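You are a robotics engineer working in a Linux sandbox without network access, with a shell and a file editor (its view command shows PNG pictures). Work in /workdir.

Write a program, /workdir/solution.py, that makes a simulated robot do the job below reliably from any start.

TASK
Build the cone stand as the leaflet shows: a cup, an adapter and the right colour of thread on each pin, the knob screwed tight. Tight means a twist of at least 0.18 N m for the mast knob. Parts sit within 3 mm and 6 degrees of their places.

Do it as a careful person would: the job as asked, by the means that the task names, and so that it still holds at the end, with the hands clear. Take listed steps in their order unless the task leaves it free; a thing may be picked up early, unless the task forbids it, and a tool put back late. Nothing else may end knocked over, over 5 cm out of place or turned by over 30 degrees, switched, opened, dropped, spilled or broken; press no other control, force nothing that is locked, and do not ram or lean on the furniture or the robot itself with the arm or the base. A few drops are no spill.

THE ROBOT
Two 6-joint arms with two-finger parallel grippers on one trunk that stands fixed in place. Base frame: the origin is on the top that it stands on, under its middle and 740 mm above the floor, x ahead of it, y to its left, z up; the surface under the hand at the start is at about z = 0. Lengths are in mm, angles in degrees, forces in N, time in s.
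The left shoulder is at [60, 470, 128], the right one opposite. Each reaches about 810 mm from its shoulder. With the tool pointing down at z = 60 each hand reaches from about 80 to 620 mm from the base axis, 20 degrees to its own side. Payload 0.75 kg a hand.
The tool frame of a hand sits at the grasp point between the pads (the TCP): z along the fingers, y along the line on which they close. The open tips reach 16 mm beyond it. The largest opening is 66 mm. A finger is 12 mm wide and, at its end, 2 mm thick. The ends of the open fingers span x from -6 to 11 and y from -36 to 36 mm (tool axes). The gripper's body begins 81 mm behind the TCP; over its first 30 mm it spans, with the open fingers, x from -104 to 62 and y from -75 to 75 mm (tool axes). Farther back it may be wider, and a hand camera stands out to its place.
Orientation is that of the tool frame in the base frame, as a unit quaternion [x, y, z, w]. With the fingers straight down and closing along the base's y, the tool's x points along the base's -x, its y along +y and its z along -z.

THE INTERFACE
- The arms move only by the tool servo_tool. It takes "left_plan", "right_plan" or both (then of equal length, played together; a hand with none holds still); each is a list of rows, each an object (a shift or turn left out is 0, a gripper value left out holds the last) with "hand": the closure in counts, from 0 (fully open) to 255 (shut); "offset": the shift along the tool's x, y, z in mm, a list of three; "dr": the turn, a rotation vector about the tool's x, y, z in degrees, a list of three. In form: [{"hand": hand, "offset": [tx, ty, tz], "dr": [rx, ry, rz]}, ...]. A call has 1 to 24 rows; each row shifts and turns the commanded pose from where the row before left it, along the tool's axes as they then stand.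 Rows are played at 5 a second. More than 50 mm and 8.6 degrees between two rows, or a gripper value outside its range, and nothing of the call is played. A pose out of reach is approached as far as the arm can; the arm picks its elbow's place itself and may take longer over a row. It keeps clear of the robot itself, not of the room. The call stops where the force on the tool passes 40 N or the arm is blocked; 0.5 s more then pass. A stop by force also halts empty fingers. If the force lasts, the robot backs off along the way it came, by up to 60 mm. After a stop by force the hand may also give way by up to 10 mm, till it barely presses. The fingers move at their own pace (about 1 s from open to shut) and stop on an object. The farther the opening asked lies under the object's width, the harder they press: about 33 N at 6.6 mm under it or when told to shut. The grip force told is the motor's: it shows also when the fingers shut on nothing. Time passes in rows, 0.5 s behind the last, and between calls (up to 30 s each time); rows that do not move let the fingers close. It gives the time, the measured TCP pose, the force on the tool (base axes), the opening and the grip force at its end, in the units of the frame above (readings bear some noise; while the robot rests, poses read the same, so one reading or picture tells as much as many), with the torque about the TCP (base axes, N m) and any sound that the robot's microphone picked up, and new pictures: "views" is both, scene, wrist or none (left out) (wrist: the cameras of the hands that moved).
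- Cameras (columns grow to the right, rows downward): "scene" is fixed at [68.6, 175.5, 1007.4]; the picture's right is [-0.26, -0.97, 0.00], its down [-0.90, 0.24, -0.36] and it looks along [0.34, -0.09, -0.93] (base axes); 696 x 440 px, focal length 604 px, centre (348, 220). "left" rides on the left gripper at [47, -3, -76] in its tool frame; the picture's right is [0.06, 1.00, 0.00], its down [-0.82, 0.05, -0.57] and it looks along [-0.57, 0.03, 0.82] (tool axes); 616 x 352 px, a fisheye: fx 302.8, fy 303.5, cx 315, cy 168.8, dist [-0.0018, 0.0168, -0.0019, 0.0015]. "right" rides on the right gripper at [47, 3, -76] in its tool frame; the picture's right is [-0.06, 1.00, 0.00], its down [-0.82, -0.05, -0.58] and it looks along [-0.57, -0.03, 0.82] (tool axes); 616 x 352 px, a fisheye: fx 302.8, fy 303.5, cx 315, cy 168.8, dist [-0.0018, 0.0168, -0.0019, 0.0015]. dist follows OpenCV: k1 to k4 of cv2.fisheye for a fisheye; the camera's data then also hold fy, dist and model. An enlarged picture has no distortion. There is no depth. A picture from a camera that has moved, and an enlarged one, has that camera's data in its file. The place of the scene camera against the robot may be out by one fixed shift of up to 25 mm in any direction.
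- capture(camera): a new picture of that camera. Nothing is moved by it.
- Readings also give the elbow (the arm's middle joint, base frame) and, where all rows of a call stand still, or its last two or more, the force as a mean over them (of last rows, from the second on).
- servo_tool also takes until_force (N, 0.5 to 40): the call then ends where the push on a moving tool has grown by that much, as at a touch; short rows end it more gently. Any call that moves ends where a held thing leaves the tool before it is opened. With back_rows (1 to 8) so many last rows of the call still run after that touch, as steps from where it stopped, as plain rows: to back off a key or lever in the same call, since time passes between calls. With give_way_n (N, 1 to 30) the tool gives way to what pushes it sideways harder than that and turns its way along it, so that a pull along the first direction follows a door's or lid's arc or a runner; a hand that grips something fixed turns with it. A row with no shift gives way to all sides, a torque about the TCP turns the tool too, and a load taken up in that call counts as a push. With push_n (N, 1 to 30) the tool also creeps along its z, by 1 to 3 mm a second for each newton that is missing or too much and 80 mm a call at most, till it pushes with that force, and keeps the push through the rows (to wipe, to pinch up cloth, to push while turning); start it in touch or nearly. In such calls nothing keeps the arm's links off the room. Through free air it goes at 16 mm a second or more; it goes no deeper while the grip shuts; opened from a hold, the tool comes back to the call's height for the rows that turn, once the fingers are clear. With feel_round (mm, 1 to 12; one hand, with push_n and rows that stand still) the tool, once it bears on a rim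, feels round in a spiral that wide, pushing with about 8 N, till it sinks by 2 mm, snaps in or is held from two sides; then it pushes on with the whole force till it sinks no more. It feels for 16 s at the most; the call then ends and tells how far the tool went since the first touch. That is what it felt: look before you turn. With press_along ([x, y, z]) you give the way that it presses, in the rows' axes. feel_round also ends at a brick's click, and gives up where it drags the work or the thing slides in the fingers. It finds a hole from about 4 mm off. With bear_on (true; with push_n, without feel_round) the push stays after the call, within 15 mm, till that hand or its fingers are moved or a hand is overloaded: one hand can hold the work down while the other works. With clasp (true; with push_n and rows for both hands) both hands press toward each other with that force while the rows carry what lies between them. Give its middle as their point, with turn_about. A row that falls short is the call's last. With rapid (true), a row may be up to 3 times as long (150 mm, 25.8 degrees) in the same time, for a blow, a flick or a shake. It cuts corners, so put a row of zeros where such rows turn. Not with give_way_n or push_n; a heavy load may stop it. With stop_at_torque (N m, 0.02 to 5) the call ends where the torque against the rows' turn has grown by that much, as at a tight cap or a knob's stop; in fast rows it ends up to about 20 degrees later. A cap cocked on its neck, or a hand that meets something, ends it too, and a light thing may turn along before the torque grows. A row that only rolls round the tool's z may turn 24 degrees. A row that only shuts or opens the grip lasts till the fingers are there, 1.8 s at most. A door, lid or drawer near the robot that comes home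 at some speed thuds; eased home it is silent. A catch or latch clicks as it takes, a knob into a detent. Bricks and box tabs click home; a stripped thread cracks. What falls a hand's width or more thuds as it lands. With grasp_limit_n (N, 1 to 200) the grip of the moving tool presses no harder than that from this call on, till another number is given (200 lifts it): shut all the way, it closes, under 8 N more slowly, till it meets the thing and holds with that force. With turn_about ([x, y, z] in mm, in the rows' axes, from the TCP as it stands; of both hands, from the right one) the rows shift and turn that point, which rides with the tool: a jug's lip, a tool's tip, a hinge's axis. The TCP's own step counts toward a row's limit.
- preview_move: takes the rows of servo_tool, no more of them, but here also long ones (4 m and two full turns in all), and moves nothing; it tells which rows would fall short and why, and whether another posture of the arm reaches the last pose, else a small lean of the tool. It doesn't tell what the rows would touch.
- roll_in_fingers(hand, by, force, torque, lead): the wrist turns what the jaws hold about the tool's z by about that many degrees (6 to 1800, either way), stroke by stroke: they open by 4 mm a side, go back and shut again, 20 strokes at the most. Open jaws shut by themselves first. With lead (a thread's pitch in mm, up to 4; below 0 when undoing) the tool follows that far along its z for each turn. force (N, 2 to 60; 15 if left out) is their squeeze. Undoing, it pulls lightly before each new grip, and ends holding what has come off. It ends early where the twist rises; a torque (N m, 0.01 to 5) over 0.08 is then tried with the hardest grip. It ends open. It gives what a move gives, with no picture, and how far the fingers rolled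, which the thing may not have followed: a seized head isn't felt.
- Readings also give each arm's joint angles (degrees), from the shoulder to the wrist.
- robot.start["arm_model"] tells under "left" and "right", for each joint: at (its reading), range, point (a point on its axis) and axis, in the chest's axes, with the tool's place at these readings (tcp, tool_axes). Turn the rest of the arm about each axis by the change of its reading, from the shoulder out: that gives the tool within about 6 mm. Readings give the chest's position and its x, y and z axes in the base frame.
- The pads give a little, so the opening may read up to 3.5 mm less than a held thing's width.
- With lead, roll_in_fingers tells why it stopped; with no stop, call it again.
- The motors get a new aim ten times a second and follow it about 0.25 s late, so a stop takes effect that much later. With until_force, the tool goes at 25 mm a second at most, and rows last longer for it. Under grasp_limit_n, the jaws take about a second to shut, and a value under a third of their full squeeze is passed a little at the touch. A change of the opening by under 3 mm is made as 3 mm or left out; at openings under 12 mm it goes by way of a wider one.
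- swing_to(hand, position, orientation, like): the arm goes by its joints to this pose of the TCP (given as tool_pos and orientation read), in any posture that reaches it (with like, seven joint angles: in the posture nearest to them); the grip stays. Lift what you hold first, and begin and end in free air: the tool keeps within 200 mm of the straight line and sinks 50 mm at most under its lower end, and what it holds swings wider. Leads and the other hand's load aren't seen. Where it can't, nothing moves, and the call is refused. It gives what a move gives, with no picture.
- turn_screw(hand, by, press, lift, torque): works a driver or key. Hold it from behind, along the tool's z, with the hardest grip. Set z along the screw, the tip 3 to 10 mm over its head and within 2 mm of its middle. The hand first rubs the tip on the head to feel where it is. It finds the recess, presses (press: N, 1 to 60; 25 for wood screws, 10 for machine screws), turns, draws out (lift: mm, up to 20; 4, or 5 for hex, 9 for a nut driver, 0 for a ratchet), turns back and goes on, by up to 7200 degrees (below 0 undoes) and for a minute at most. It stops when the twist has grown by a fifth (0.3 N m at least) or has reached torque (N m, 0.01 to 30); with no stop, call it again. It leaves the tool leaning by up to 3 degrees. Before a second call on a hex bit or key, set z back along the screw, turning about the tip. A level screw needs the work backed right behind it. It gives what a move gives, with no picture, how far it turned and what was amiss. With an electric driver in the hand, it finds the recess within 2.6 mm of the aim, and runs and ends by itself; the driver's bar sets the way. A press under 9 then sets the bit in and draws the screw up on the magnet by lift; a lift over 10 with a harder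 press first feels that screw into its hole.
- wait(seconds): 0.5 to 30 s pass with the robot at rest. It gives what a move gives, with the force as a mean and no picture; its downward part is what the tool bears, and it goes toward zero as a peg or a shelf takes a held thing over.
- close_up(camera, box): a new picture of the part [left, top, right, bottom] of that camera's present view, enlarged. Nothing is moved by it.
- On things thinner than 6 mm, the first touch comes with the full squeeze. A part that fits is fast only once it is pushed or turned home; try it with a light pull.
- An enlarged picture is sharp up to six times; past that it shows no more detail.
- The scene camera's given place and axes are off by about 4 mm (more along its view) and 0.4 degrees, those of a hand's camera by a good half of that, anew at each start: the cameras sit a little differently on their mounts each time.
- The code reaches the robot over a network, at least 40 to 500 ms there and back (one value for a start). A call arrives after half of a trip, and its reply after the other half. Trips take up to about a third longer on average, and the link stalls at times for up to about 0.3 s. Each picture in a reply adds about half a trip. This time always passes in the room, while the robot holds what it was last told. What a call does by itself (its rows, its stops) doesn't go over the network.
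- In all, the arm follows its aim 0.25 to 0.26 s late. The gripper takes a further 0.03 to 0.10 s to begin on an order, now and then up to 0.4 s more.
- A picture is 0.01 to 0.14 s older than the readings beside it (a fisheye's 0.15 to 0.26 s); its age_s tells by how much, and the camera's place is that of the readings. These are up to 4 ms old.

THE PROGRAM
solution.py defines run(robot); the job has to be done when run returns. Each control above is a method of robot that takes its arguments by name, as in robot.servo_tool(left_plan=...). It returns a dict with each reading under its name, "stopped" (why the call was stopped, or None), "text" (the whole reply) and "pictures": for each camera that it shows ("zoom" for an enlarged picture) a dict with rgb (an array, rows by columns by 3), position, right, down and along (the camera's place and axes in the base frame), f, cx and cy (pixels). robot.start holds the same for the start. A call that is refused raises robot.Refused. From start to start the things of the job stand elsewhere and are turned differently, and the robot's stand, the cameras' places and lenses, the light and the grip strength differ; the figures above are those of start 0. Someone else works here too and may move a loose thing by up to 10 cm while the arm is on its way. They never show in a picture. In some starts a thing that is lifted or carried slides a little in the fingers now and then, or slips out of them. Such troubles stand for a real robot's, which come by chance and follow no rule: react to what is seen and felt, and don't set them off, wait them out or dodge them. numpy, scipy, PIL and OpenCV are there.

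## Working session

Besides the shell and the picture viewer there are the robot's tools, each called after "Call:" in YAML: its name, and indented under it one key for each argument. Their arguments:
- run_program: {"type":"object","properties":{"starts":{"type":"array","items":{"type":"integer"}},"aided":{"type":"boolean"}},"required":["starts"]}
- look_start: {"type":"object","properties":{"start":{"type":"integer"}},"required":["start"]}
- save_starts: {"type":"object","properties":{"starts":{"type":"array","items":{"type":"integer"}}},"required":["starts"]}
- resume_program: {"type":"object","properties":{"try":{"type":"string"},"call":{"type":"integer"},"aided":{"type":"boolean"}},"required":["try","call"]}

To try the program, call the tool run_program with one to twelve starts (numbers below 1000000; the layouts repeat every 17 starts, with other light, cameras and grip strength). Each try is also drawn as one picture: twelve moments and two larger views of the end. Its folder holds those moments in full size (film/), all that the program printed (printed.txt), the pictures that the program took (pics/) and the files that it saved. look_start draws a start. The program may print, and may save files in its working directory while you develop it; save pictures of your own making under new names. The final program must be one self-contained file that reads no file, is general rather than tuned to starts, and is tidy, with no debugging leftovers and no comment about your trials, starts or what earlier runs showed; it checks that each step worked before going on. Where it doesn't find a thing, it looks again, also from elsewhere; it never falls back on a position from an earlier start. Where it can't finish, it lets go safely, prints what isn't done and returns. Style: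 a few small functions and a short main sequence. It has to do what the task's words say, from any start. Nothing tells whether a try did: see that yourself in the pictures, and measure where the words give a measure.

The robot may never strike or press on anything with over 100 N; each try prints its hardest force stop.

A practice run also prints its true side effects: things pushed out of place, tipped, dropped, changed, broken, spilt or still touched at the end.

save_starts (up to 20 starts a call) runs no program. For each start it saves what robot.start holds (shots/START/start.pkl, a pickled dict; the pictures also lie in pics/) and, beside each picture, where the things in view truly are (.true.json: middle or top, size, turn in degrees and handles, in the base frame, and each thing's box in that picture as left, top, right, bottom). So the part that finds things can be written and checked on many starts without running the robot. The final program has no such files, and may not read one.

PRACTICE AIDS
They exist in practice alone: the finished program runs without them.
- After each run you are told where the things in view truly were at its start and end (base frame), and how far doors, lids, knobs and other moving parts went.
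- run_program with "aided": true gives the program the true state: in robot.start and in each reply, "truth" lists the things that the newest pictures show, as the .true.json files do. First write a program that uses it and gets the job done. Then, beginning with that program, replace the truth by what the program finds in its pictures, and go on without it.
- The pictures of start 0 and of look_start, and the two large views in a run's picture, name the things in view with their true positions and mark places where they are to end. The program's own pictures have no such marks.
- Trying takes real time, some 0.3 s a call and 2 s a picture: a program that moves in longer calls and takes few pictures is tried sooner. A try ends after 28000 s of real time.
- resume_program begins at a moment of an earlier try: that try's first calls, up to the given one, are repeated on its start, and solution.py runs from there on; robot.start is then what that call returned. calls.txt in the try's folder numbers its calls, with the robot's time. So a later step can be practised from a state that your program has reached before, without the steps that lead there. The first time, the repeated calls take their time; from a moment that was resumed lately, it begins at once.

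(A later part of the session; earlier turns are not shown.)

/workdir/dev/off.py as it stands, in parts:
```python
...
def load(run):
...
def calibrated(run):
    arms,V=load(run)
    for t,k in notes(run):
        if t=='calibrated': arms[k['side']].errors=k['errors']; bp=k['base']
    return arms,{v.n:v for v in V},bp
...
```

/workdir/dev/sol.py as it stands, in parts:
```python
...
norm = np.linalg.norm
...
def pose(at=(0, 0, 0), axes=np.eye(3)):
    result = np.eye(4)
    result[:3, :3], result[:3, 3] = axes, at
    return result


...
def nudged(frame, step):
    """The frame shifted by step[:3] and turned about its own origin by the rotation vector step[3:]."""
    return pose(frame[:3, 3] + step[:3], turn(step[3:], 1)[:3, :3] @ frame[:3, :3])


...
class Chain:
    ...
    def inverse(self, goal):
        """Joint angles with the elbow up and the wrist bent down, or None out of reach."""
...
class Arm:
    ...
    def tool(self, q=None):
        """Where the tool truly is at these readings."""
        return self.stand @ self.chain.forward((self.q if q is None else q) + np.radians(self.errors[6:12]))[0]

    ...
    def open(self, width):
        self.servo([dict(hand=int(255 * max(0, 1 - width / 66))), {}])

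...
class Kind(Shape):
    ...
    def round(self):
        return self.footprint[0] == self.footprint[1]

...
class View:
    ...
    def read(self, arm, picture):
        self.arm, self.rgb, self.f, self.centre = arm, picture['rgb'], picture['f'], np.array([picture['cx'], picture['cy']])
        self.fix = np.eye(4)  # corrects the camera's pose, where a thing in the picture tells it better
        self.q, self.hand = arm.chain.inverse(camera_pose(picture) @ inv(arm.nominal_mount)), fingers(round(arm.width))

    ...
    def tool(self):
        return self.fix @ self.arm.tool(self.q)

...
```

```bash
cd /workdir/dev; grep -v "fit gauge" ../runs/029_start117/log.txt | cut -c1-190 | tail -150; cat t17.py
```

```text
464 shut miss=[-0.12  0.03  0.61  0.57 -0.1   0.03] width=11.20 force=24.80
471   fit anchor base score=0.77 tries=10 moved=[-0.33 -0.29  0.17  0.    0.03 -0.28]
471   fit anchor None score=0.77 tries=10 moved=[-0.13 -0.01  0.15  0.   -0.01 -0.05]
471   fit anchor base score=0.89 tries=2 moved=[ 2.13  1.77 -0.4  -0.01 -0.    0.02]
471   fit anchor None score=0.82 tries=2 moved=[-0.01  0.06 -0.05 -0.01  0.01  0.05]
471   fit witness mast score=0.78 tries=20 moved=[-0.58  0.39 -0.38 -0.2  -1.25  0.01]
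483 trimmed at=[ 0.03 -0.15 32.01] steps=[-0.05 -0.03]
484 dipped at=[-0.01  0.35 -4.81] force=[ 1.2  0.1 -2.4]
485 lowered level=16 at=[ 0.57  0.07 17.22] force=[-1.2  1.9 -0.8]
486 lowered level=-1 at=[0.72 0.18 0.13] force=[-0.8  1.8  1.2]
490   fit seated mast score=0.78 tries=10 moved=[ 0.89 -0.16 -0.73  0.15 -0.52 -0.13]
490 seated? kind=mast miss=[ 0.89 -0.16 -0.73  0.15 -0.52 -0.13]
490 snap fitted=13
490 plan kind=bar side=left cost=6.74 grasp=[ -1.39   0.    12.38   0.   170.     0.  ] start=[486.53  44.39  18.04  -0.7    0.62 -90.4 ] end=[375.66  44.96 191.     0.     0.   -90.36]
495   fit sight bar score=0.95 tries=2 moved=[-0.31  0.21  0.41  0.25 -0.13  0.04]
506 shut miss=[ 0.69 -1.68  0.94 -0.32 -0.28 -0.27] width=21.60 force=25.20
513   fit anchor mast score=0.75 tries=10 moved=[ 2.54  0.53  0.79 -0.01 -0.04 -0.75]
513   fit anchor mast score=0.76 tries=10 moved=[ 0.14  0.    0.07 -0.02 -0.05 -0.25]
513   fit anchor mast score=0.84 tries=9 moved=[ 1.79  0.28  0.46 -0.   -0.01  0.45]
513   fit anchor mast score=0.84 tries=2 moved=[ 0.05  0.02 -0.01 -0.   -0.    0.1 ]
513   fit witness bar score=0.89 tries=2 moved=[ 0.52  0.14 -1.   -0.44 -0.2   0.66]
531 trimmed at=[-0.17 -0.32  8.87] steps=[-0.04 -0.01]
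532 dipped at=[0.93 0.58 0.52] force=[-1.8  1.6 -1.8]
533 deeper at=[2.85 1.69 0.33] force=[ 1.2 -1.6  5.5]
539   fit anchor mast score=0.83 tries=2 moved=[ 2.99  1.   -1.05 -0.02 -0.02  0.13]
539   fit anchor mast score=0.75 tries=10 moved=[-0.14 -0.22 -0.44 -0.02 -0.01  0.08]
539   fit anchor mast score=0.77 tries=10 moved=[ 2.46  1.56  0.76 -0.01 -0.02 -1.09]
539   fit anchor mast score=0.77 tries=10 moved=[ 0.08  0.07 -0.04 -0.   -0.02 -0.47]
539   fit witness bar score=0.93 tries=2 moved=[-0.74 -0.57 -2.07  0.28 -0.02  0.28]
559 trimmed at=[ 0.37 -0.04 12.09] steps=[-0.07  0.27]
560 dipped at=[-0.13 -0.59 -2.02] force=[-2.2  2.2 -1.8]
561 deeper at=[ 0.94 -0.16 -5.81] force=[-1.7  3.4 -1.2]
562 lowered level=-1 at=[2.32 1.15 1.12] force=[ 2.8 -3.5  4.6]
566   fit seated bar score=0.89 tries=2 moved=[ 0.79 -0.15  0.96  0.45  0.19  0.29]
566 seated? kind=bar miss=[ 0.79 -0.15  0.96  0.45  0.19  0.29]
566 snap fitted=14
566 plan kind=knob side=left cost=10.22 grasp=[ -0.   0.  20.   0. 180.   0.] start=[211.55 -90.55   7.46   1.11   1.05 -44.17] end=[375.66  44.96 200.     0.     0.   -90.36]
570   fit sight knob score=0.83 tries=2 moved=[-0.25 -0.13 -0.93 -1.19 -0.13 -0.03]
580 shut miss=[-0.26 -0.6   2.07 -0.12 -0.16 -0.05] width=24.60 force=18.00
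586   fit anchor bar score=0.90 tries=2 moved=[ 0.86 -0.67  0.26  0.01 -0.    0.22]
586   fit anchor bar score=0.88 tries=2 moved=[-0.    0.01  0.03  0.01 -0.    0.22]
586   fit anchor bar score=0.91 tries=2 moved=[ 3.97  0.75  2.29 -0.02  0.    0.46]
586   fit anchor mast score=0.79 tries=10 moved=[-0.16  0.14 -0.16 -0.03 -0.02  0.  ]
586   fit witness knob score=0.81 tries=2 moved=[ 1.   -0.69 -0.78 -1.5  -0.03 -0.01]
607 trimmed at=[0.69 1.1  9.22] steps=[0.13 0.32]
608 dipped at=[0.69 1.2  0.22] force=[ 1.2 -1.7  5.6]
609 deeper at=[2.02 2.35 0.06] force=[ 2.  -2.1 10.9]
614   fit anchor bar score=0.88 tries=2 moved=[ 0.79 -0.35  0.11  0.01 -0.    0.23]
614   fit anchor bar score=0.87 tries=2 moved=[ 0.    0.01  0.03  0.02 -0.    0.23]
614   fit anchor bar score=0.91 tries=2 moved=[2.93 1.01 0.75 0.02 0.02 0.59]
614   fit anchor mast score=0.78 tries=10 moved=[-0.13  0.22 -0.08 -0.01 -0.01  0.02]
614   fit witness knob score=0.77 tries=20 moved=[ 0.61 -0.63 -0.41  0.29  0.14  0.  ]
635 trimmed at=[ 0.65  0.02 17.6 ] steps=[-0.11  0.51]
636 dipped at=[3.24 1.84 0.51] force=[ 1.5 -2.4 10.6]
637 deeper at=[3.09 1.66 0.42] force=[ 1.3 -2.3 10.1]
642   fit anchor bar score=0.85 tries=2 moved=[ 0.84 -0.27  0.29  0.01 -0.    0.25]
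642   fit anchor bar score=0.86 tries=2 moved=[-0.    0.01  0.04  0.01 -0.    0.25]
642   fit anchor bar score=0.90 tries=4 moved=[3.62 0.57 2.89 0.03 0.02 0.14]
642   fit anchor mast score=0.80 tries=2 moved=[-0.08  0.17 -0.17 -0.01 -0.01  0.06]
642   fit witness knob score=0.77 tries=20 moved=[ 0.65 -0.79 -0.29  0.36  0.56  0.  ]
646 TROUBLE what=a pose is out of reach
657   fit sight knob score=0.11 tries=10 moved=[ 2.47  1.07  0.26  0.02 -0.34 -0.04]
657 TROUBLE what=a part did not stay where it was put
667   fit detect knob score=0.57 tries=10 moved=[ 0.45  0.69 -0.5   2.77 -1.8   0.44]
667 detect kind=knob place=[ 203. -108.   11.] score=0.57 middle=[ 202.37 -103.26    8.21] z=[-0.04 -0.05  1.  ] clear=-2.32
667   fit detect knob score=0.00 tries=10 moved=[0. 0. 0. 0. 0. 0.]
667 detect kind=knob place=[482. 234.  19.] score=0.00 middle=[469.08 220.51  16.74] z=[-0.71 -0.7  -0.01] clear=-3.92
667 detect kind=knob place=[521. -96.  19.] score=0.28 middle=[ 521.24 -101.42   20.67] z=[ 0.66  0.75 -0.  ] clear=-0.19
667 detect kind=knob place=[485.  15.  19.] score=0.27 middle=[490.1   15.55  21.59] z=[ 0.71  0.7  -0.01] clear=0.70
667   fit detect knob score=0.39 tries=10 moved=[ 0.17  0.49  0.02 -0.44  0.23  0.37]
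667 detect kind=knob place=[521.   6.  19.] score=0.39 middle=[531.37  11.96  22.85] z=[-0.69 -0.73  0.02] clear=2.13
670 detect kind=knob place=[ 203. -105.   11.] score=0.70 middle=[ 202.27 -103.13    7.97] z=[-0.03 -0.02  1.  ] clear=-2.47
670   fit detect knob score=0.00 tries=10 moved=[0. 0. 0. 0. 0. 0.]
670 detect kind=knob place=[482. 234.  19.] score=0.00 middle=[469.08 220.51  16.74] z=[-0.71 -0.7  -0.01] clear=-3.92
670 detect kind=knob place=[521. -78.  19.] score=0.21 middle=[511.64 -79.01  19.27] z=[ 0.69 -0.73  0.01] clear=-1.61
670 detect kind=knob place=[485.  15.  19.] score=0.27 middle=[490.1   15.55  21.59] z=[ 0.71  0.7  -0.01] clear=0.70
670   fit detect knob score=0.39 tries=10 moved=[ 0.17  0.49  0.02 -0.44  0.23  0.37]
670 detect kind=knob place=[521.   6.  19.] score=0.39 middle=[531.37  11.96  22.85] z=[-0.69 -0.73  0.02] clear=2.13
673 detect kind=knob place=[ 203. -105.   11.] score=0.69 middle=[ 202.3  -103.12    7.97] z=[-0.05  0.01  1.  ] clear=-2.44
673 detect kind=knob place=[446.  54.  19.] score=0.00 middle=[446.  54.  16.] z=[0. 0. 1.] clear=0.00
673   fit detect knob score=0.00 tries=10 moved=[0. 0. 0. 0. 0. 0.]
673 detect kind=knob place=[482. 234.  19.] score=0.00 middle=[469.08 220.51  16.74] z=[-0.71 -0.7  -0.01] clear=-3.92
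673 detect kind=knob place=[521. -78.  19.] score=0.21 middle=[511.64 -79.01  19.27] z=[ 0.69 -0.73  0.01] clear=-1.61
673   fit detect knob score=0.39 tries=10 moved=[ 1.3   0.91 -6.18 -6.41 -0.13  0.1 ]
673 detect kind=knob place=[356. -99.  32.] score=0.39 middle=[354.79 -94.39  18.66] z=[ 0.   -0.98  0.19] clear=-6.16
673 detect kind=knob place=[ 203. -105.   11.] score=0.69 middle=[ 202.3  -103.12    7.97] z=[-0.05  0.01  1.  ] clear=-2.44
673 detect kind=knob place=[446.  54.  19.] score=0.00 middle=[446.  54.  16.] z=[0. 0. 1.] clear=0.00
673   fit detect knob score=0.00 tries=10 moved=[0. 0. 0. 0. 0. 0.]
673 detect kind=knob place=[482. 234.  19.] score=0.00 middle=[469.08 220.51  16.74] z=[-0.71 -0.7  -0.01] clear=-3.92
673 detect kind=knob place=[521. -78.  19.] score=0.21 middle=[511.64 -79.01  19.27] z=[ 0.69 -0.73  0.01] clear=-1.61
673   fit detect knob score=0.39 tries=10 moved=[ 1.3   0.91 -6.18 -6.41 -0.13  0.1 ]
673 detect kind=knob place=[356. -99.  32.] score=0.39 middle=[354.79 -94.39  18.66] z=[ 0.   -0.98  0.19] clear=-6.16
673   fit detect knob score=0.65 tries=10 moved=[ 0.11 -0.04  0.01  0.22  0.56 -0.29]
673 detect kind=knob place=[284. 366.  58.] score=0.65 middle=[284.84 367.11  57.76] z=[-0.01 -0.42 -0.91] clear=0.54
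673 detect kind=knob place=[ 203. -105.   18.] score=0.79 middle=[ 202.74 -102.99    9.19] z=[-0.73  0.06  0.68] clear=-2.07
673 refound kind=knob middle=[ 202.74 -102.99    9.19] z=[-0.73  0.06  0.68]
673 plan kind=knob side=left cost=22.92 grasp=[   3.42    0.     19.4    -0.   -160.     -0.  ] start=[ 208.72 -103.4     3.88    0.01  -46.92   -8.2 ] end=[170.     0.22   0.     0.     0. 
679   fit sight knob score=0.80 tries=6 moved=[ 0.31 -0.27 -0.21  0.03 -0.26  0.06]
690 shut miss=[-1.43 -0.96  4.8  -0.14 -0.16  0.1 ] width=25.20 force=18.80
699   fit sight knob score=0.86 tries=2 moved=[ 0.64 -2.53 -2.09  0.52  0.13  0.  ]
699 plan kind=knob side=left cost=10.07 grasp=[ -0.   0.  20.   0. 180.   0.] start=[170.63  -2.58  -1.65   0.19   0.27 -75.01] end=[375.66  44.96 200.     0.     0.   -90.36]
702   fit sight knob score=0.86 tries=2 moved=[ 0.34 -0.36  0.19 -0.14  0.13 -0.08]
706 shut miss=[ 0.79  0.15  0.93  0.17 -0.14 -0.17] width=25.20 force=18.30
712   fit anchor bar score=0.87 tries=2 moved=[ 0.72 -0.61  0.14  0.01 -0.    0.26]
712   fit anchor bar score=0.86 tries=2 moved=[ 0.    0.    0.04  0.01 -0.    0.26]
712   fit anchor bar score=0.90 tries=2 moved=[2.79 0.94 0.59 0.   0.01 0.6 ]
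712   fit anchor mast score=0.80 tries=10 moved=[-0.08  0.21 -0.1  -0.   -0.01  0.04]
712   fit witness knob score=0.76 tries=20 moved=[ 0.84 -0.71 -0.34 -0.42  0.01 -0.01]
727 trimmed at=[-1.7  -1.18  8.62] steps=[ 0.03 -0.55]
728 dipped at=[-2.47 -2.12  5.72] force=[-1.7  2.1 -1.9]
729 deeper at=[-0.7  -0.79 -0.18] force=[0.1 0.3 4.8]
734   fit anchor bar score=0.86 tries=2 moved=[ 0.47  0.15 -0.13  0.02 -0.    0.08]
734   fit anchor bar score=0.86 tries=2 moved=[ 0.    0.   -0.02  0.02 -0.    0.08]
734   fit anchor bar score=0.88 tries=2 moved=[ 3.52  1.44  1.27 -0.02  0.    0.49]
734   fit anchor mast score=0.82 tries=2 moved=[ 0.42 -0.52 -0.1  -0.04 -0.03 -0.01]
734   fit witness knob score=0.69 tries=20 moved=[-0.23 -0.45 -0.08 -0.27 -0.9   0.  ]
738 TROUBLE what=a pose is out of reach
749   fit sight knob score=0.86 tries=2 moved=[-0.07 -0.68 -0.61 -0.48 -0.03 -0.07]
750 plan kind=knob side=left cost=10.29 grasp=[ -0.   0.  20.   0. 180.   0.] start=[170.68  -4.45  -1.68  -0.04   0.24 -60.26] end=[375.66  44.96 200.     0.     0.   -90.36]
753   fit sight knob score=0.86 tries=2 moved=[ 0.1   0.05  0.19  0.09 -0.3  -0.13]
757 shut miss=[-0.55  0.16  1.05  0.09 -0.2  -0.12] width=24.80 force=20.10
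764   fit anchor bar score=0.83 tries=2 moved=[ 0.14  0.01 -0.09  0.01  0.    0.08]
764   fit anchor bar score=0.84 tries=2 moved=[ 0.    0.   -0.02  0.01  0.    0.08]
764   fit anchor bar score=0.90 tries=2 moved=[2.11 1.52 0.61 0.02 0.02 0.39]
764   fit anchor mast score=0.82 tries=2 moved=[ 0.36 -0.34 -0.11 -0.01 -0.01  0.04]
764   fit witness knob score=0.69 tries=20 moved=[ 0.06 -0.13 -0.27 -0.48 -0.37  0.  ]
764 TROUBLE what=a pose is out of reach
775   fit sight knob score=0.88 tries=2 moved=[ 0.39 -0.58  0.04 -0.16 -0.02 -0.2 ]
776 plan kind=knob side=left cost=9.83 grasp=[ -0.   0.  20.   0. 180.   0.] start=[171.16  -4.82  -1.37   0.22  -0.19 -75.66] end=[375.66  44.96 200.     0.     0.   -90.36]
779   fit sight knob score=0.88 tries=2 moved=[-0.09 -0.16  0.05 -0.25  0.01 -0.02]
783 shut miss=[-0.05  1.1  -0.41  0.25 -0.03  0.1 ] width=25.20 force=18.20
790   fit anchor bar score=0.86 tries=2 moved=[ 0.29  0.03  0.34 -0.01  0.    0.1 ]
790   fit anchor bar score=0.85 tries=2 moved=[-0.01  0.01  0.07 -0.    0.    0.1 ]
790   fit anchor bar score=0.91 tries=2 moved=[2.15 1.75 0.48 0.03 0.02 0.37]
790   fit anchor mast score=0.82 tries=2 moved=[ 0.3  -0.32 -0.09 -0.   -0.    0.02]
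790   fit witness knob score=0.68 tries=20 moved=[ 0.43 -0.39 -0.78 -0.23  0.27 -0.  ]
810 trimmed at=[-2.67 -1.9  13.56] steps=[ 0.03 -0.67]
811 dipped at=[-0.35 -0.41 -0.23] force=[ 2.2 -3.3  5.6]
812 deeper at=[-0.8  -0.82 -3.36] force=[-1.7  2.7 -0.8]
823   fit sight knob score=0.81 tries=2 moved=[0.59 0.1  5.31 0.   0.   0.  ]
830 stroke Tq=0.06 w=24.40
833   fit sight knob score=0.80 tries=10 moved=[ 0.18 -0.22 -0.23  0.   -0.    0.  ]
843 stroke Tq=0.06 w=24.60
846   fit sight knob score=0.78 tries=10 moved=[-0.47  0.61 -0.23  0.    0.    0.  ]
856 stroke Tq=0.06 w=25.20
859   fit sight knob score=0.78 tries=10 moved=[ 0.19 -0.18 -2.14  0.   -0.    0.  ]
861 TROUBLE what=a pose is out of reach
878   fit sight knob score=0.75 tries=10 moved=[ 0.51 -0.58 -0.19  0.   -0.    0.  ]
879 TROUBLE what=a pose is out of reach
881 TROUBLE what=a pose is out of reach
from off import *
L=read(f'/workdir/runs/{sys.argv[1]}/rec.pkl')
for n,k,r in L:
    if r and 'left_tool_pos' in r and int(sys.argv[2])<=r.get('n',0)<=int(sys.argv[3]): print(r['n'],n,r['time'],{a[5:]:b for a,b in r.items() if a in('left_tool_pos','left_contact_force','left_grip_width','left_joint angles')},r.get('heard'))
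```

```bash
cd /workdir/dev; cat > t37.py <<'EOF'
from off import *
arms,V,bp=calibrated(sys.argv[1]); a=arms['left']
L=read(f'/workdir/runs/{sys.argv[1]}/rec.pkl')
print(a.errors, np.degrees(a.chain.low),np.degrees(a.chain.high)); P=a.chain.points; print(P, norm(P[2]-P[1]),norm(P[4]-P[2]))
for n,k,r in L:
    if r and 'left_tool_pos' in r and int(sys.argv[2])<=r.get('n',0)<=int(sys.argv[3]):
        a.reply=r; q=a.q; rows=k.get('left_plan') or []
        print(r['n'],n[:5],len(rows),'L' if rows or k.get('hand')=='left' else '-',np.array(r['left_joint angles'])[[0,1,3,4,5,6]],None if q is None else np.degrees(q).round(1),None if q is None else a.tool()[:3,3].round(1), None if q is None else '%.1f'%np.degrees(np.arccos(-a.tool()[2,2])),np.array(r['left_contact_force']),(r['stopped'] or '')[:30], 'SHORT' if 'short' in r['text'] or 'reach' in r['text'] else '')
EOF
python3 t37.py 029_start117 790 900 | cut -c1-200
```

```text
[-0.06  0.04 -0.15 -0.29 -0.1   0.02  0.12  0.31 -0.23  1.43 -0.61  0.44  3.41 -0.53 -1.54 -0.2  -0.15 -0.  ] [-175. -104.    2. -175. -105. -175.] [175.  70. 178. 175. 126. 175.]
[[ 60.  470.1  80. ]
 [ 60.  470.1 128. ]
 [189.4 281.5 331.1]
 [297.8 123.6 388.6]
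 [351.9  44.6 417.4]
 [350.5  46.7 312.7]] 305.8822158936345 299.9592472320198
791 servo 6 L [ 53.4  42.3  21.4  -1.8 113.4 -37.4] [ 53.4  42.5  21.   -1.8 113.7 -37.4] [374.6  46.9 244.4] 3.7 [-1.4  2.8 -1.5]  
792 servo 4 L [ 53.4  41.6  23.8  -1.9 111.7 -37.4] [ 53.4  41.6  23.7  -1.9 111.7 -37.3] [375.7  45.4 239.4] 3.8 [ 3.2 -5.1  2.1]  
793 servo 4 L [ 53.4  43.1  18.9  -1.8 114.7 -37.4] [ 53.5  43.2  18.7  -1.9 114.8 -37.3] [374.4  46.7 248.8] 4.2 [-1.8  2.3 -1.6]  
794 servo 6 L [ 53.4  42.   23.2  -1.7 111.9 -37.3] [ 53.4  42.2  22.8  -1.7 112.2 -37.4] [376.   44.9 238.8] 3.7 [ 3.7 -3.7  1.4]  
795 servo 6 L [ 53.4  41.9  21.4  -1.8 113.2 -37.4] [ 53.4  42.   21.1  -1.9 113.4 -37.3] [374.7  47.2 247.9] 4.3 [-1.9  3.1 -1.8]  
796 servo 6 L [ 53.4  42.   22.   -1.8 113.  -37.5] [ 53.4  42.3  21.4  -1.9 113.3 -37.6] [375.1  46.7 243.9] 3.8 [-1.1  2.  -2.2]  
797 servo 4 L [ 53.4  41.7  22.8  -1.9 112.3 -37.4] [ 53.4  41.5  23.3  -1.9 112.  -37.5] [375.5  46.2 242.4] 4.1 [-0.2  0.4 -0.4]  
798 servo 7 L [ 53.4  44.8  18.3  -1.9 115.6 -37.5] [ 53.4  44.5  19.   -1.9 115.3 -37.5] [375.2  46.8 235.5] 2.1 [-0.1  0.8 -0.5]  
799 servo 4 L [ 53.4  44.7  18.9  -1.9 116.1 -37.5] [ 53.4  44.3  19.7  -1.9 115.6 -37.5] [373.9  48.6 233.9] 1.3 [ 0.8 -0.4 -0.1]  
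800 servo 4 L [ 53.4  44.7  18.6  -1.7 114.9 -37.4] [ 53.4  44.7  18.6  -1.7 115.  -37.5] [375.9  44.8 235.4] 2.6 [ 1.  -2.4  1.7]  
801 servo 4 L [ 53.4  44.7  19.3  -2.1 116.3 -37.5] [ 53.4  44.8  19.   -2.1 116.4 -37.4] [373.6  49.8 232.1] 0.7 [-1.4  1.5 -1.7]  
802 servo 4 L [ 53.4  45.8  18.   -2.  116.4 -37.5] [ 53.4  46.1  17.4  -2.  116.6 -37.5] [375.   46.6 228. ] 0.8 [ 3.3 -2.9  0.7]  
803 servo 4 L [ 53.4  44.   21.5  -1.9 115.  -37.4] [ 53.4  44.   21.5  -1.9 115.  -37.4] [373.3  48.8 227.7] 0.5 [ 3.6 -4.6  2.8]  
804 servo 4 L [ 53.4  43.8  21.8  -1.8 111.7 -37.4] [ 53.4  43.5  22.4  -1.8 111.4 -37.4] [379.6  40.4 228.6] 3.6 [-1.1  0.5 -1.2]  
805 servo 4 L [ 53.4  44.7  18.4  -1.8 114.2 -37.4] [ 53.4  44.7  18.5  -1.9 114.1 -37.4] [378.   42.6 236.4] 3.6 [ 0.7 -1.8  0.5]  
806 servo 4 L [ 53.4  44.7  19.3  -2.  117.5 -37.5] [ 53.5  45.1  18.5  -2.  118.  -37.3] [370.5  52.7 232. ] 0.8 [-0.5  0.8 -1.3]  
807 servo 4 L [ 53.4  44.2  21.   -2.1 115.  -37.4] [ 53.4  44.3  20.7  -2.  115.2 -37.3] [374.3  48.7 228.5] 0.7 [ 3.  -4.7  0.3]  
808 servo 4 L [ 53.4  44.2  20.7  -1.9 113.1 -37.5] [ 53.5  44.6  19.9  -2.  113.6 -37.5] [378.1  42.5 230.1] 2.8 [ 1.7 -3.2  1.5]  
809 servo 4 L [ 53.4  44.4  19.8  -1.9 115.4 -37.5] [ 53.4  44.5  19.6  -2.  115.5 -37.5] [374.4  47.8 232.3] 1.3 [ 0.4 -1.2 -0.6]  
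810 servo 4 L [ 53.4  44.4  19.8  -1.9 115.3 -37.5] [ 53.4  44.1  20.3  -1.9 115.  -37.4] [374.4  47.7 232.4] 1.4 [ 1.2 -1.   0.2]  
811 servo 9 L [ 53.4  44.5  20.6  -1.9 114.4 -37.4] [ 53.4  44.6  20.3  -1.9 114.5 -37.4] [375.9  45.4 227.6] 1.4 [ 2.2 -3.3  5.6]  
812 servo 9 L [ 53.4  45.2  19.9  -1.9 115.  -37.5] [ 53.5  44.8  20.6  -1.9 114.6 -37.4] [375.6  45.7 224.5] 0.9 [-1.7  2.7 -0.8]  
813 servo 16 L [  53.5   43.4   23.4   -2.   112.5 -161.7] [  53.5   43.5   23.2   -2.   112.6 -161.7] [376.4  44.8 223.9] 1.5 [-0.7  0.7  5.5]  
814 servo 0 - [  53.4   43.5   23.3   -1.9  112.6 -161.8] [  53.4   43.7   23.    -2.   112.8 -161.8] [376.3  45.  224. ] 1.4 [-0.7  1.   2.1]  
815 servo 0 - [  53.4   43.5   23.3   -1.9  112.6 -161.8] [  53.4   43.7   23.    -2.   112.8 -161.8] [376.3  45.  224. ] 1.4 [-1.   1.1  2.5]  
816 servo 0 - [  53.4   43.5   23.3   -1.9  112.6 -161.8] [  53.4   43.6   23.1   -2.   112.7 -161.8] [376.3  45.  223.9] 1.4 [-0.6  0.8  2.6]  
817 servo 0 - [  53.4   43.5   23.2   -1.9  112.7 -161.8] [  53.4   43.6   23.1   -2.   112.7 -161.8] [376.3  45.  223.9] 1.4 [-1.5  0.8  3.4]  
818 servo 0 - [  53.4   43.5   23.2   -1.9  112.7 -161.8] [  53.4   43.6   23.1   -2.   112.7 -161.8] [376.3  45.  223.9] 1.4 [0.  0.7 3.4]  
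819 servo 0 - [  53.4   43.5   23.2   -1.9  112.7 -161.8] [  53.4   43.7   23.    -2.   112.8 -161.8] [376.4  45.  223.9] 1.4 [-1.5  0.5  3.6]  
820 servo 2 L [  53.4   43.8   23.    -1.9  113.1 -161.8] [  53.5   43.8   23.1   -2.   113.1 -161.8] [375.7  45.7 221.9] 0.9 [-2.1  3.4 -0.9]  
821 swing 0 L [  53.4   43.8   23.1   -2.1  113.  -161.9] [  53.4   43.8   23.    -2.1  113.  -161.9] [376.4  45.8 222. ] 1.0 [ 1.  -1.1 -0.3]  
822 servo 15 L [ 53.4  44.1  21.6  -1.9 114.  161.9] [ 53.4  44.1  21.5  -2.  113.9 161.8] [375.5  46.1 226.9] 1.3 [-0.9  0.4  0.2]  
824 servo 4 L [ 53.4  44.3  20.7  -1.8 114.3 161.9] [ 53.5  44.7  19.9  -1.8 114.7 161.9] [375.2  45.4 229.4] 1.5 [-1.1  1.2 -0.9]  
825 servo 4 L [ 53.4  43.6  22.9  -1.5 112.5 162. ] [ 53.4  43.8  22.7  -1.5 112.6 162. ] [375.8  43.2 224.5] 1.7 [ 3.4 -4.6  3. ]  
826 servo 4 L [ 53.4  44.2  20.4  -1.5 114.3 161.9] [ 53.4  44.9  19.1  -1.4 115.  161.9] [375.1  44.9 231.6] 1.9 [-0.9  1.2 -1. ]  
827 servo 6 L [ 53.3  43.8  22.   -1.4 113.  161.8] [ 53.3  44.   21.7  -1.4 113.1 161.9] [376.3  43.7 227.2] 2.0 [ 2.9 -4.2  2.8]  
828 servo 4 L [ 53.3  44.1  21.5  -1.6 113.7 161.9] [ 53.3  44.5  20.7  -1.5 114.1 162. ] [376.1  45.3 227.4] 1.5 [-0.5  1.8 -1.2]  
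829 servo 3 L [ 53.3  44.3  19.6  -1.2 114.5 161.9] [ 53.4  44.4  19.4  -1.3 114.5 161.9] [375.1  44.4 233.7] 2.4 [ 1.2 -2.9  5.8]  
830 servo 21 L [  53.3   43.5   21.3   -1.5  113.5 -161.3] [  53.4   43.5   21.3   -1.6  113.5 -161.3] [375.7  45.3 233.5] 2.4 [ 1.8 -3.   6.1]  
831 servo 2 L [  53.3   43.7   20.9   -1.5  114.  -161.5] [  53.3   44.1   20.1   -1.6  114.4 -161.6] [375.4  45.9 234. ] 2.2 [-1.2  1.5 -0.9]  
832 servo 15 L [ 53.3  44.1  20.4  -1.6 114.4 161.3] [ 53.4  44.6  19.5  -1.6 114.9 161.3] [375.5  45.8 231.9] 1.8 [-2.6  2.7 -0.9]  
834 servo 6 L [ 53.3  44.9  18.1  -1.5 115.3 161.3] [ 53.3  45.1  17.7  -1.5 115.4 161.3] [376.  45. 236.] 2.5 [-1.5  1.  -0.8]  
835 servo 6 L [ 53.3  45.3  18.6  -1.6 115.2 161.1] [ 53.3  45.6  18.2  -1.6 115.4 161.2] [376.8  44.9 229.4] 1.7 [-1.3  0.8 -1. ]  
836 servo 4 L [ 53.3  44.5  21.4  -1.5 113.5 161.2] [ 53.3  44.5  21.3  -1.5 113.6 161.1] [376.6  44.2 224.2] 1.4 [ 3.5 -4.2  0.5]  
837 servo 4 L [ 53.3  44.6  20.   -1.6 114.5 161.2] [ 53.4  45.   19.2  -1.7 114.9 161.2] [376.2  45.2 229.7] 1.7 [-1.5  1.5 -1.3]  
838 servo 4 L [ 53.3  44.7  19.8  -1.4 114.5 161.3] [ 53.3  44.7  19.8  -1.5 114.4 161.3] [376.2  44.7 229.6] 1.8 [-0.8  0.1 -0.6]  
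839 servo 4 L [ 53.3  44.2  20.6  -1.5 114.  161.1] [ 53.3  44.2  20.6  -1.5 113.9 161.2] [376.3  44.8 230.5] 2.1 [-0.1 -0.1  0.2]  
840 servo 4 L [ 53.3  44.9  19.   -1.4 114.9 161.1] [ 53.3  44.9  19.1  -1.4 114.8 161.2] [375.9  44.6 231.2] 2.0 [-1.1  2.6 -1. ]  
841 servo 6 L [ 53.3  44.5  19.2  -1.4 114.7 161.2] [ 53.3  44.9  18.5  -1.4 115.1 161.2] [376.1  45.  234.1] 2.3 [-2.2  3.3 -0.8]  
842 servo 3 L [ 53.3  43.7  20.8  -1.5 113.3 161.2] [ 53.3  44.   20.2  -1.5 113.6 161.2] [377.1  44.  234. ] 2.9 [ 2.1 -3.3  5. ]  
843 servo 21 L [  53.3   45.2   18.    -1.6  115.3 -161.4] [  53.3   45.5   17.3   -1.5  115.7 -161.4] [376.6  44.8 233.7] 2.3 [-2.   2.   0.2]  
844 servo 2 L [  53.3   44.9   19.3   -1.5  114.2 -161.7] [  53.3   44.7   19.6   -1.4  114.  -161.8] [377.3  43.2 230.1] 2.4 [ 2.9 -2.7  1.1]  
845 servo 15 L [ 53.3  45.   20.1  -1.5 114.3 161.5] [ 53.3  45.   20.   -1.5 114.3 161.6] [376.6  44.2 225.9] 1.5 [-0.2  0.9 -1. ]  
847 servo 4 L [ 53.3  42.8  22.9  -1.5 112.8 161.8] [ 53.3  42.8  23.   -1.5 112.7 161.9] [375.4  46.  232.1] 2.3 [-0.9  1.7 -0.7]  
848 servo 6 L [ 53.3  44.5  19.   -1.5 114.9 161.8] [ 53.3  44.6  18.9  -1.6 115.  161.8] [375.9  45.8 234.9] 2.3 [-2.   2.4 -2. ]  
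849 servo 6 L [ 53.3  43.6  22.4  -1.6 112.6 161.7] [ 53.3  43.6  22.4  -1.6 112.7 161.6] [377.   44.2 227.7] 2.1 [ 0.4 -2.8  1. ]  
850 servo 4 L [ 53.3  44.3  19.5  -1.6 114.6 161.6] [ 53.3  44.7  18.6  -1.6 115.1 161.6] [375.9  45.6 234.8] 2.3 [-2.5  2.8 -0.5]  
851 servo 6 L [ 53.3  43.1  23.2  -1.4 112.4 161.7] [ 53.3  43.5  22.3  -1.3 112.9 161.7] [376.1  44.5 228.9] 2.1 [ 0.5 -0.6 -0.4]  
852 servo 4 L [ 53.3  44.5  19.2  -1.6 114.8 161.6] [ 53.3  44.7  18.8  -1.6 115.  161.7] [376.1  45.9 234.9] 2.3 [-2.   2.7 -2.4]  
853 servo 6 L [ 53.3  43.4  22.4  -1.4 112.8 161.7] [ 53.3  43.7  21.8  -1.5 113.1 161.6] [376.4  44.4 229.4] 2.2 [ 2.1 -2.8  0.5]  
854 servo 4 L [ 53.3  43.6  21.1  -1.6 113.8 161.6] [ 53.3  43.9  20.5  -1.7 114.1 161.6] [376.2  45.9 233.3] 2.3 [-0.7 -0.1 -0.2]  
855 servo 3 L [ 53.3  44.7  19.   -1.6 115.  161.6] [ 53.3  44.6  19.2  -1.5 114.9 161.7] [376.   45.9 233.4] 2.1 [-1.1  2.1  0.5]  
856 servo 21 L [  53.3   44.3   20.1   -1.6  114.6 -161.3] [  53.3   44.8   19.1   -1.6  115.  -161.3] [375.9  45.8 231.7] 1.8 [-1.1  1.2 -0.8]  
857 servo 2 L [  53.3   43.9   21.9   -1.5  113.1 -161.6] [  53.3   44.1   21.5   -1.4  113.3 -161.7] [376.6  44.2 227.2] 1.9 [ 2.1 -2.8  1.3]  
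858 servo 15 L [ 53.3  43.9  22.4  -1.6 113.  161.6] [ 53.3  44.2  21.6  -1.5 113.4 161.5] [376.6  44.5 225. ] 1.5 [ 0.6  0.4 -1.1]  
860 servo 4 L [ 53.3  44.8  20.1  -1.5 114.  161.7] [ 53.3  45.4  18.9  -1.5 114.7 161.6] [376.8  43.4 227.8] 1.8 [ 2.1 -2.3  0.2]  
861 servo 4 L [ 53.3  45.4  17.6  -1.5 115.8 161.7] [ 53.3  45.6  17.1  -1.5 116.1 161.7] [375.5  45.5 234. ] 2.0 [-1.2  2.7 -0.7]  
862 wait 0 - [ 53.3  45.3  17.7  -1.5 115.6 161.7] [ 53.3  45.6  17.1  -1.5 115.9 161.7] [375.8  45.1 233.8] 2.1 [-0.2 -0.2  1.2]  
863 servo 2 L [ 53.3  44.7  21.   -1.4 113.7 161.7] [ 53.3  44.8  20.9  -1.4 113.7 161.7] [376.8  43.6 223.7] 1.4 [ 2.2 -2.8  1.7]  
864 swing 0 L [ 53.3  45.1  18.8  -1.4 114.6 161.7] [ 53.3  45.4  18.1  -1.4 115.  161.6] [376.9  43.6 230.8] 2.2 [-0.6  1.1  0.3]  
865 servo 4 L [ 53.3  44.4  20.9  -1.3 113.5 161.7] [ 53.3  44.8  20.   -1.3 113.9 161.7] [376.5  42.8 227.5] 2.0 [-2.4  2.1 -2.2]  
866 servo 2 L [ 53.3  44.4  20.8  -1.3 113.5 161.7] [ 53.3  45.   19.5  -1.3 114.2 161.7] [376.5  42.8 227.9] 2.0 [-0.9  3.  -1.2]  
867 wait 0 - [ 53.3  44.4  20.7  -1.3 113.6 161.7] [ 53.3  44.5  20.5  -1.2 113.6 161.7] [376.6  43.1 228.3] 2.2 [-0.4  1.9  0. ]  
868 servo 0 - [ 53.3  44.4  20.7  -1.3 113.6 161.7] [ 53.3  44.7  20.1  -1.2 113.9 161.7] [376.6  43.  228.5] 2.2 [-1.2  2.2 -1.5]  
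869 swing 0 - [ 53.3  44.4  20.6  -1.3 113.6 161.7] [ 53.3  44.7  20.   -1.2 113.9 161.7] [376.6  43.  228.6] 2.2 [-1.7  1.7 -0.3]  
870 servo 0 - [ 53.3  44.4  20.6  -1.3 113.6 161.7] [ 53.3  44.4  20.5  -1.3 113.6 161.7] [376.6  43.  228.8] 2.3 [-1.4  0.8 -0.5]  
871 servo 0 - [ 53.3  44.4  20.5  -1.3 113.6 161.7] [ 53.3  44.8  19.6  -1.3 114.1 161.7] [376.7  42.9 229.3] 2.3 [-1.1  1.7 -1.4]  
872 servo 0 - [ 53.3  44.4  20.5  -1.3 113.6 161.7] [ 53.3  44.9  19.5  -1.3 114.1 161.7] [376.7  42.9 229.4] 2.3 [-0.7  1.1 -0.9]  
873 servo 0 - [ 53.3  44.4  20.5  -1.3 113.6 161.7] [ 53.3  44.6  20.1  -1.3 113.8 161.7] [376.7  42.9 229.6] 2.4 [-0.5  0.4 -1.6]  
874 servo 0 - [ 53.3  44.4  20.4  -1.3 113.6 161.7] [ 53.3  44.6  20.   -1.3 113.8 161.7] [376.7  42.9 229.7] 2.4 [-0.6  0.6 -1. ]  
875 servo 0 - [ 53.3  44.4  20.4  -1.3 113.6 161.7] [ 53.3  44.7  19.9  -1.3 113.9 161.7] [376.7  42.9 229.8] 2.4 [-0.1  1.  -0.1]  
876 servo 2 L [ 53.3  44.3  20.5  -1.5 113.5 161.7] [ 53.3  44.2  20.7  -1.5 113.4 161.8] [377.3  43.4 229.6] 2.4 [ 0.2 -0.2  0.1]  
877 servo 1 L [ 53.3  44.3  20.6  -1.5 113.5 161.7] [ 53.3  44.2  20.7  -1.5 113.4 161.8] [377.3  43.4 229.6] 2.4 [0.9 0.1 0.3]  
879 servo 6 L [ 53.3  46.1  17.4  -1.4 115.3 161.7] [ 53.3  46.2  17.2  -1.5 115.4 161.7] [377.7  43.  228.2] 2.0 [ 0.9 -1.   0.8]  
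880 wait 0 - [ 53.3  46.   17.6  -1.4 115.3 161.7] [ 53.3  46.8  16.   -1.5 116.1 161.7] [377.7  43.  227.8] 1.8 [ 1.8 -1.8  0.5]  
881 servo 2 L [ 53.3  46.1  16.5  -1.8 116.3 161.7] [ 53.3  46.7  15.4  -1.7 116.8 161.7] [377.1  45.1 232.1] 1.9 [-0.6  1.2 -1.5]  
882 wait 0 - [ 53.3  46.2  16.4  -1.8 116.3 161.7] [ 53.4  46.7  15.3  -1.9 116.8 161.7] [377.1  44.9 232.3] 2.0 [-1.6  1.6 -0.9]  
883 wait 0 - [ 53.4  46.2  16.3  -1.8 116.3 161.7] [ 53.4  46.9  14.9  -1.9 117.  161.7] [377.   44.8 232.4] 2.0 [-1.2  1.7 -0.7]  
884 servo 0 - [ 53.4  46.6  15.3  -1.8 116.5 161.7] [ 53.4  46.7  15.1  -1.9 116.6 161.7] [377.1  43.9 233.2] 2.3 [ 0.  -0.5  0.1]  
885 swing 0 - [ 53.4  46.6  15.7  -1.7 116.3 161.7] [ 53.4  47.4  14.3  -1.8 117.1 161.7] [377.6  43.6 231.2] 2.1 [ 1.9 -1.6  0.2]  
886 servo 0 - [ 53.4  46.6  16.1  -1.7 116.2 161.7] [ 53.3  47.6  14.1  -1.7 117.1 161.7] [377.7  43.4 229.5] 1.9 [ 1.7 -0.9  0.5]  
887 servo 0 - [ 53.4  46.6  16.1  -1.7 116.2 161.7] [ 53.3  47.4  14.5  -1.7 117.  161.7] [377.6  43.4 229.5] 1.9 [ 1.2 -1.2  0.8]  
888 servo 0 - [ 53.4  46.6  16.2  -1.7 116.1 161.7] [ 53.3  47.1  15.2  -1.7 116.6 161.7] [377.6  43.5 229.4] 1.9 [ 0.3 -2.   0.8]  
889 servo 0 - [ 53.4  46.6  16.2  -1.7 116.1 161.7] [ 53.4  46.8  15.7  -1.7 116.3 161.8] [377.5  43.5 229.3] 1.9 [ 1.3 -1.2  1.2]  
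890 servo 0 - [ 53.4  46.6  16.2  -1.7 116.1 161.7] [ 53.4  46.7  16.   -1.7 116.2 161.8] [377.4  43.5 229.3] 1.9 [ 0.9 -0.8  0.8]  
891 servo 0 - [ 53.4  46.5  16.3  -1.7 116.1 161.7] [ 53.4  46.7  16.   -1.7 116.2 161.8] [377.4  43.5 229.3] 1.9 [-0.7 -0.8  0.8]  
892 servo 2 L [ 53.4  47.8  14.1  -1.7 117.2 161.7] None None None [ 1.  -1.5  0.4]  
```

```bash
cd /workdir/dev; cat > t38.py <<'EOF'
from off import *
arms,V,bp=calibrated(sys.argv[1]); a=arms['left']
L=read(f'/workdir/runs/{sys.argv[1]}/rec.pkl'); C=None
for n,k,r in L:
    if not(r and 'left_tool_pos' in r): continue
    rows=k.get('left_plan') or []; A=[]
    if n=='swing_to' and k['hand']=='left': C=pose(k['position'],Rotation.from_quat(k['orientation']).as_matrix()); A=[C]
    if C is not None:
        for row in rows: C=C@nudged(np.eye(4),np.r_[row.get('offset',[0,0,0]),row.get('dr',[0,0,0])]); A.append(C)
    if int(sys.argv[2])<=r.get('n',0)<=int(sys.argv[3]) and A:
        a.reply=r; J=np.array(r['left_joint angles'])[[0,1,3,4,5,6]]; Q=[np.degrees(a.chain.inverse(c)) for c in A]
        print(r['n'],n[:5],len(rows),'read',J[[1,2,4]],'my q',np.degrees(a.q)[[1,2,4]].round(1),'push aim',Q[max(-2,-len(Q))][[1,2,4]].round(1),'last aim',Q[-1][[1,2,4]].round(1),'lag',(Q[-1]-J)[[1,2,4]].round(1),'dt %.1f'%(r['time']-t))
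    t=r['time']
EOF
python3 t38.py 029_start117 820 866 | cut -c1-200; python3 - <<'EOF'
import pickle,glob,numpy as np
np.set_printoptions(precision=2,suppress=True)
for p in sorted(glob.glob('/workdir/runs/029_start117/snap_*')): print(p,pickle.load(open(p,'rb'))['left']['lag'].ravel())
EOF
```

```text
820 servo 2 read [ 43.8  23.  113.1] my q [ 43.8  23.1 113.1] push aim [ 43.1  22.8 113. ] last aim [ 43.1  22.8 113. ] lag [-0.7 -0.2 -0.1] dt 1.5
821 swing 0 read [ 43.8  23.1 113. ] my q [ 43.8  23.  113. ] push aim [ 42.6  22.1 113.3] last aim [ 42.6  22.1 113.3] lag [-1.2 -1.   0.3] dt 0.8
822 servo 15 read [ 44.1  21.6 114. ] my q [ 44.1  21.5 113.9] push aim [ 42.7  22.  113.4] last aim [ 42.6  22.  113.3] lag [-1.5  0.4 -0.7] dt 3.8
824 servo 4 read [ 44.3  20.7 114.3] my q [ 44.7  19.9 114.7] push aim [ 43.8  19.8 114.1] last aim [ 43.1  20.1 114.1] lag [-1.2 -0.6 -0.2] dt 1.7
825 servo 4 read [ 43.6  22.9 112.5] my q [ 43.8  22.7 112.6] push aim [ 42.3  20.4 114. ] last aim [ 43.   20.1 114. ] lag [-0.6 -2.8  1.5] dt 1.4
826 servo 4 read [ 44.2  20.4 114.3] my q [ 44.9  19.1 115. ] push aim [ 43.7  19.8 114.1] last aim [ 43.1  20.1 114. ] lag [-1.1 -0.3 -0.3] dt 1.5
827 servo 6 read [ 43.8  22.  113. ] my q [ 44.   21.7 113.1] push aim [ 42.3  20.4 114. ] last aim [ 43.   20.1 114. ] lag [-0.8 -1.9  1. ] dt 1.8
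828 servo 4 read [ 44.1  21.5 113.7] my q [ 44.5  20.7 114.1] push aim [ 43.6  19.8 114.1] last aim [ 43.   20.  114.1] lag [-1.1 -1.5  0.4] dt 1.4
829 servo 3 read [ 44.3  19.6 114.5] my q [ 44.4  19.4 114.5] push aim [ 43.   20.  114.1] last aim [ 43.   20.  114.1] lag [-1.3  0.4 -0.4] dt 2.9
830 servo 21 read [ 43.5  21.3 113.5] my q [ 43.5  21.3 113.5] push aim [ 42.9  20.2 114.1] last aim [ 43.   20.1 114.1] lag [-0.5 -1.2  0.6] dt 4.8
831 servo 2 read [ 43.7  20.9 114. ] my q [ 44.1  20.1 114.4] push aim [ 43.   20.1 114.1] last aim [ 43.   20.1 114.1] lag [-0.7 -0.8  0.1] dt 1.8
832 servo 15 read [ 44.1  20.4 114.4] my q [ 44.6  19.5 114.9] push aim [ 43.   20.  114.1] last aim [ 43.   20.  114.1] lag [-1.1 -0.4 -0.3] dt 3.7
834 servo 6 read [ 44.9  18.1 115.3] my q [ 45.1  17.7 115.4] push aim [ 42.6  20.  114.2] last aim [ 43.2  19.8 114.2] lag [-1.7  1.7 -1.1] dt 2.2
835 servo 6 read [ 45.3  18.6 115.2] my q [ 45.6  18.2 115.4] push aim [ 42.6  20.  114.2] last aim [ 43.2  19.8 114.2] lag [-2.1  1.2 -1. ] dt 2.2
836 servo 4 read [ 44.5  21.4 113.5] my q [ 44.5  21.3 113.6] push aim [ 42.6  20.  114.2] last aim [ 43.2  19.8 114.2] lag [-1.3 -1.6  0.7] dt 1.4
837 servo 4 read [ 44.6  20.  114.5] my q [ 45.   19.2 114.9] push aim [ 42.5  19.6 114.2] last aim [ 43.1  19.8 114.2] lag [-1.5 -0.2 -0.3] dt 1.4
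838 servo 4 read [ 44.7  19.8 114.5] my q [ 44.7  19.8 114.4] push aim [ 42.4  19.9 114.2] last aim [ 43.1  19.8 114.1] lag [-1.6 -0.  -0.4] dt 1.7
839 servo 4 read [ 44.2  20.6 114. ] my q [ 44.2  20.6 113.9] push aim [ 42.4  19.9 114.1] last aim [ 43.1  19.8 114. ] lag [-1.1 -0.8  0. ] dt 1.4
840 servo 4 read [ 44.9  19.  114.9] my q [ 44.9  19.1 114.8] push aim [ 43.7  20.  113.9] last aim [ 43.1  19.8 114. ] lag [-1.8  0.8 -0.9] dt 1.4
841 servo 6 read [ 44.5  19.2 114.7] my q [ 44.9  18.5 115.1] push aim [ 42.4  20.  114. ] last aim [ 43.   19.8 113.9] lag [-1.5  0.6 -0.8] dt 1.8
842 servo 3 read [ 43.7  20.8 113.3] my q [ 44.   20.2 113.6] push aim [ 43.   19.8 113.9] last aim [ 43.   19.8 113.9] lag [-0.7 -1.   0.6] dt 3.1
843 servo 21 read [ 45.2  18.  115.3] my q [ 45.5  17.3 115.7] push aim [ 43.   19.9 113.8] last aim [ 43.   19.9 113.8] lag [-2.2  1.9 -1.5] dt 4.8
844 servo 2 read [ 44.9  19.3 114.2] my q [ 44.7  19.6 114. ] push aim [ 43.   19.9 113.8] last aim [ 43.   19.9 113.8] lag [-1.9  0.6 -0.4] dt 1.4
845 servo 15 read [ 45.   20.1 114.3] my q [ 45.   20.  114.3] push aim [ 43.   19.8 113.9] last aim [ 43.   19.8 113.9] lag [-2.  -0.3 -0.4] dt 3.6
847 servo 4 read [ 42.8  22.9 112.8] my q [ 42.8  23.  112.7] push aim [ 41.6  21.6 113.2] last aim [ 42.2  21.5 113.1] lag [-0.6 -1.4  0.3] dt 1.9
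848 servo 6 read [ 44.5  19.  114.9] my q [ 44.6  18.9 115. ] push aim [ 42.8  21.3 112.9] last aim [ 42.3  21.4 113.1] lag [-2.2  2.4 -1.8] dt 1.8
849 servo 6 read [ 43.6  22.4 112.6] my q [ 43.6  22.4 112.7] push aim [ 41.7  21.6 113.3] last aim [ 42.3  21.4 113.1] lag [-1.3 -1.   0.5] dt 1.9
850 servo 4 read [ 44.3  19.5 114.6] my q [ 44.7  18.6 115.1] push aim [ 42.3  21.6 113. ] last aim [ 42.3  21.5 113.2] lag [-2.   2.  -1.4] dt 1.4
851 servo 6 read [ 43.1  23.2 112.4] my q [ 43.5  22.3 112.9] push aim [ 41.7  21.6 113.4] last aim [ 42.3  21.5 113.2] lag [-0.8 -1.7  0.8] dt 1.8
852 servo 4 read [ 44.5  19.2 114.8] my q [ 44.7  18.8 115. ] push aim [ 42.8  21.7 113. ] last aim [ 42.3  21.5 113.2] lag [-2.2  2.3 -1.6] dt 1.4
853 servo 6 read [ 43.4  22.4 112.8] my q [ 43.7  21.8 113.1] push aim [ 41.7  21.7 113.4] last aim [ 42.3  21.5 113.2] lag [-1.1 -0.9  0.4] dt 1.9
854 servo 4 read [ 43.6  21.1 113.8] my q [ 43.9  20.5 114.1] push aim [ 41.7  21.8 113. ] last aim [ 42.3  21.6 113.2] lag [-1.3  0.5 -0.6] dt 1.4
855 servo 3 read [ 44.7  19.  115. ] my q [ 44.6  19.2 114.9] push aim [ 42.3  21.6 113.2] last aim [ 42.3  21.6 113.2] lag [-2.4  2.6 -1.8] dt 2.8
856 servo 21 read [ 44.3  20.1 114.6] my q [ 44.8  19.1 115. ] push aim [ 42.2  21.7 113.2] last aim [ 42.2  21.7 113.2] lag [-2.1  1.6 -1.4] dt 5.2
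857 servo 2 read [ 43.9  21.9 113.1] my q [ 44.1  21.5 113.3] push aim [ 42.2  21.7 113.2] last aim [ 42.2  21.7 113.2] lag [-1.7 -0.2  0.1] dt 1.5
858 servo 15 read [ 43.9  22.4 113. ] my q [ 44.2  21.6 113.4] push aim [ 42.3  21.5 113.2] last aim [ 42.3  21.6 113.2] lag [-1.6 -0.8  0.2] dt 3.7
860 servo 4 read [ 44.8  20.1 114. ] my q [ 45.4  18.9 114.7] push aim [ 43.9  19.7 113.8] last aim [ 43.4  19.9 114.1] lag [-1.4 -0.2  0.1] dt 1.8
861 servo 4 read [ 45.4  17.6 115.8] my q [ 45.6  17.1 116.1] push aim [ 42.8  20.1 114.4] last aim [ 43.3  19.9 114.1] lag [-2.1  2.3 -1.7] dt 1.4
863 servo 2 read [ 44.7  21.  113.7] my q [ 44.8  20.9 113.7] push aim [ 43.3  19.9 114.1] last aim [ 43.3  19.9 114.1] lag [-1.4 -1.1  0.4] dt 1.2
864 swing 0 read [ 45.1  18.8 114.6] my q [ 45.4  18.1 115. ] push aim [ 43.3  19.9 113.5] last aim [ 43.3  19.9 113.5] lag [-1.8  1.1 -1.1] dt 0.9
865 servo 4 read [ 44.4  20.9 113.5] my q [ 44.8  20.  113.9] push aim [ 42.9  20.1 113.9] last aim [ 43.4  19.9 113.6] lag [-1.  -1.   0.1] dt 1.4
866 servo 2 read [ 44.4  20.8 113.5] my q [ 45.   19.5 114.2] push aim [ 43.4  19.9 113.6] last aim [ 43.4  19.9 113.6] lag [-1.  -0.9  0.1] dt 1.0
/workdir/runs/029_start117/snap_456.pkl [ 0.19  0.    0.23 -0.19 -0.11  0.62 -0.04 -0.16  0.26 -0.08 -0.32  0.04
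  0.51 -0.76 -0.05  0.33  0.   -0.  ]
/workdir/runs/029_start117/snap_490.pkl [ 0.2   0.    0.26 -0.31 -0.11  0.63  0.09 -0.17  0.3  -0.02 -0.06  0.08
  0.43 -0.63 -0.09  0.12  0.   -0.07]
/workdir/runs/029_start117/snap_566.pkl [ 0.19  0.    0.25 -0.38 -0.11  0.65  0.08 -0.17  0.25 -0.06 -0.02  0.04
  0.36 -0.67 -0.08  0.18  0.   -0.06]
```

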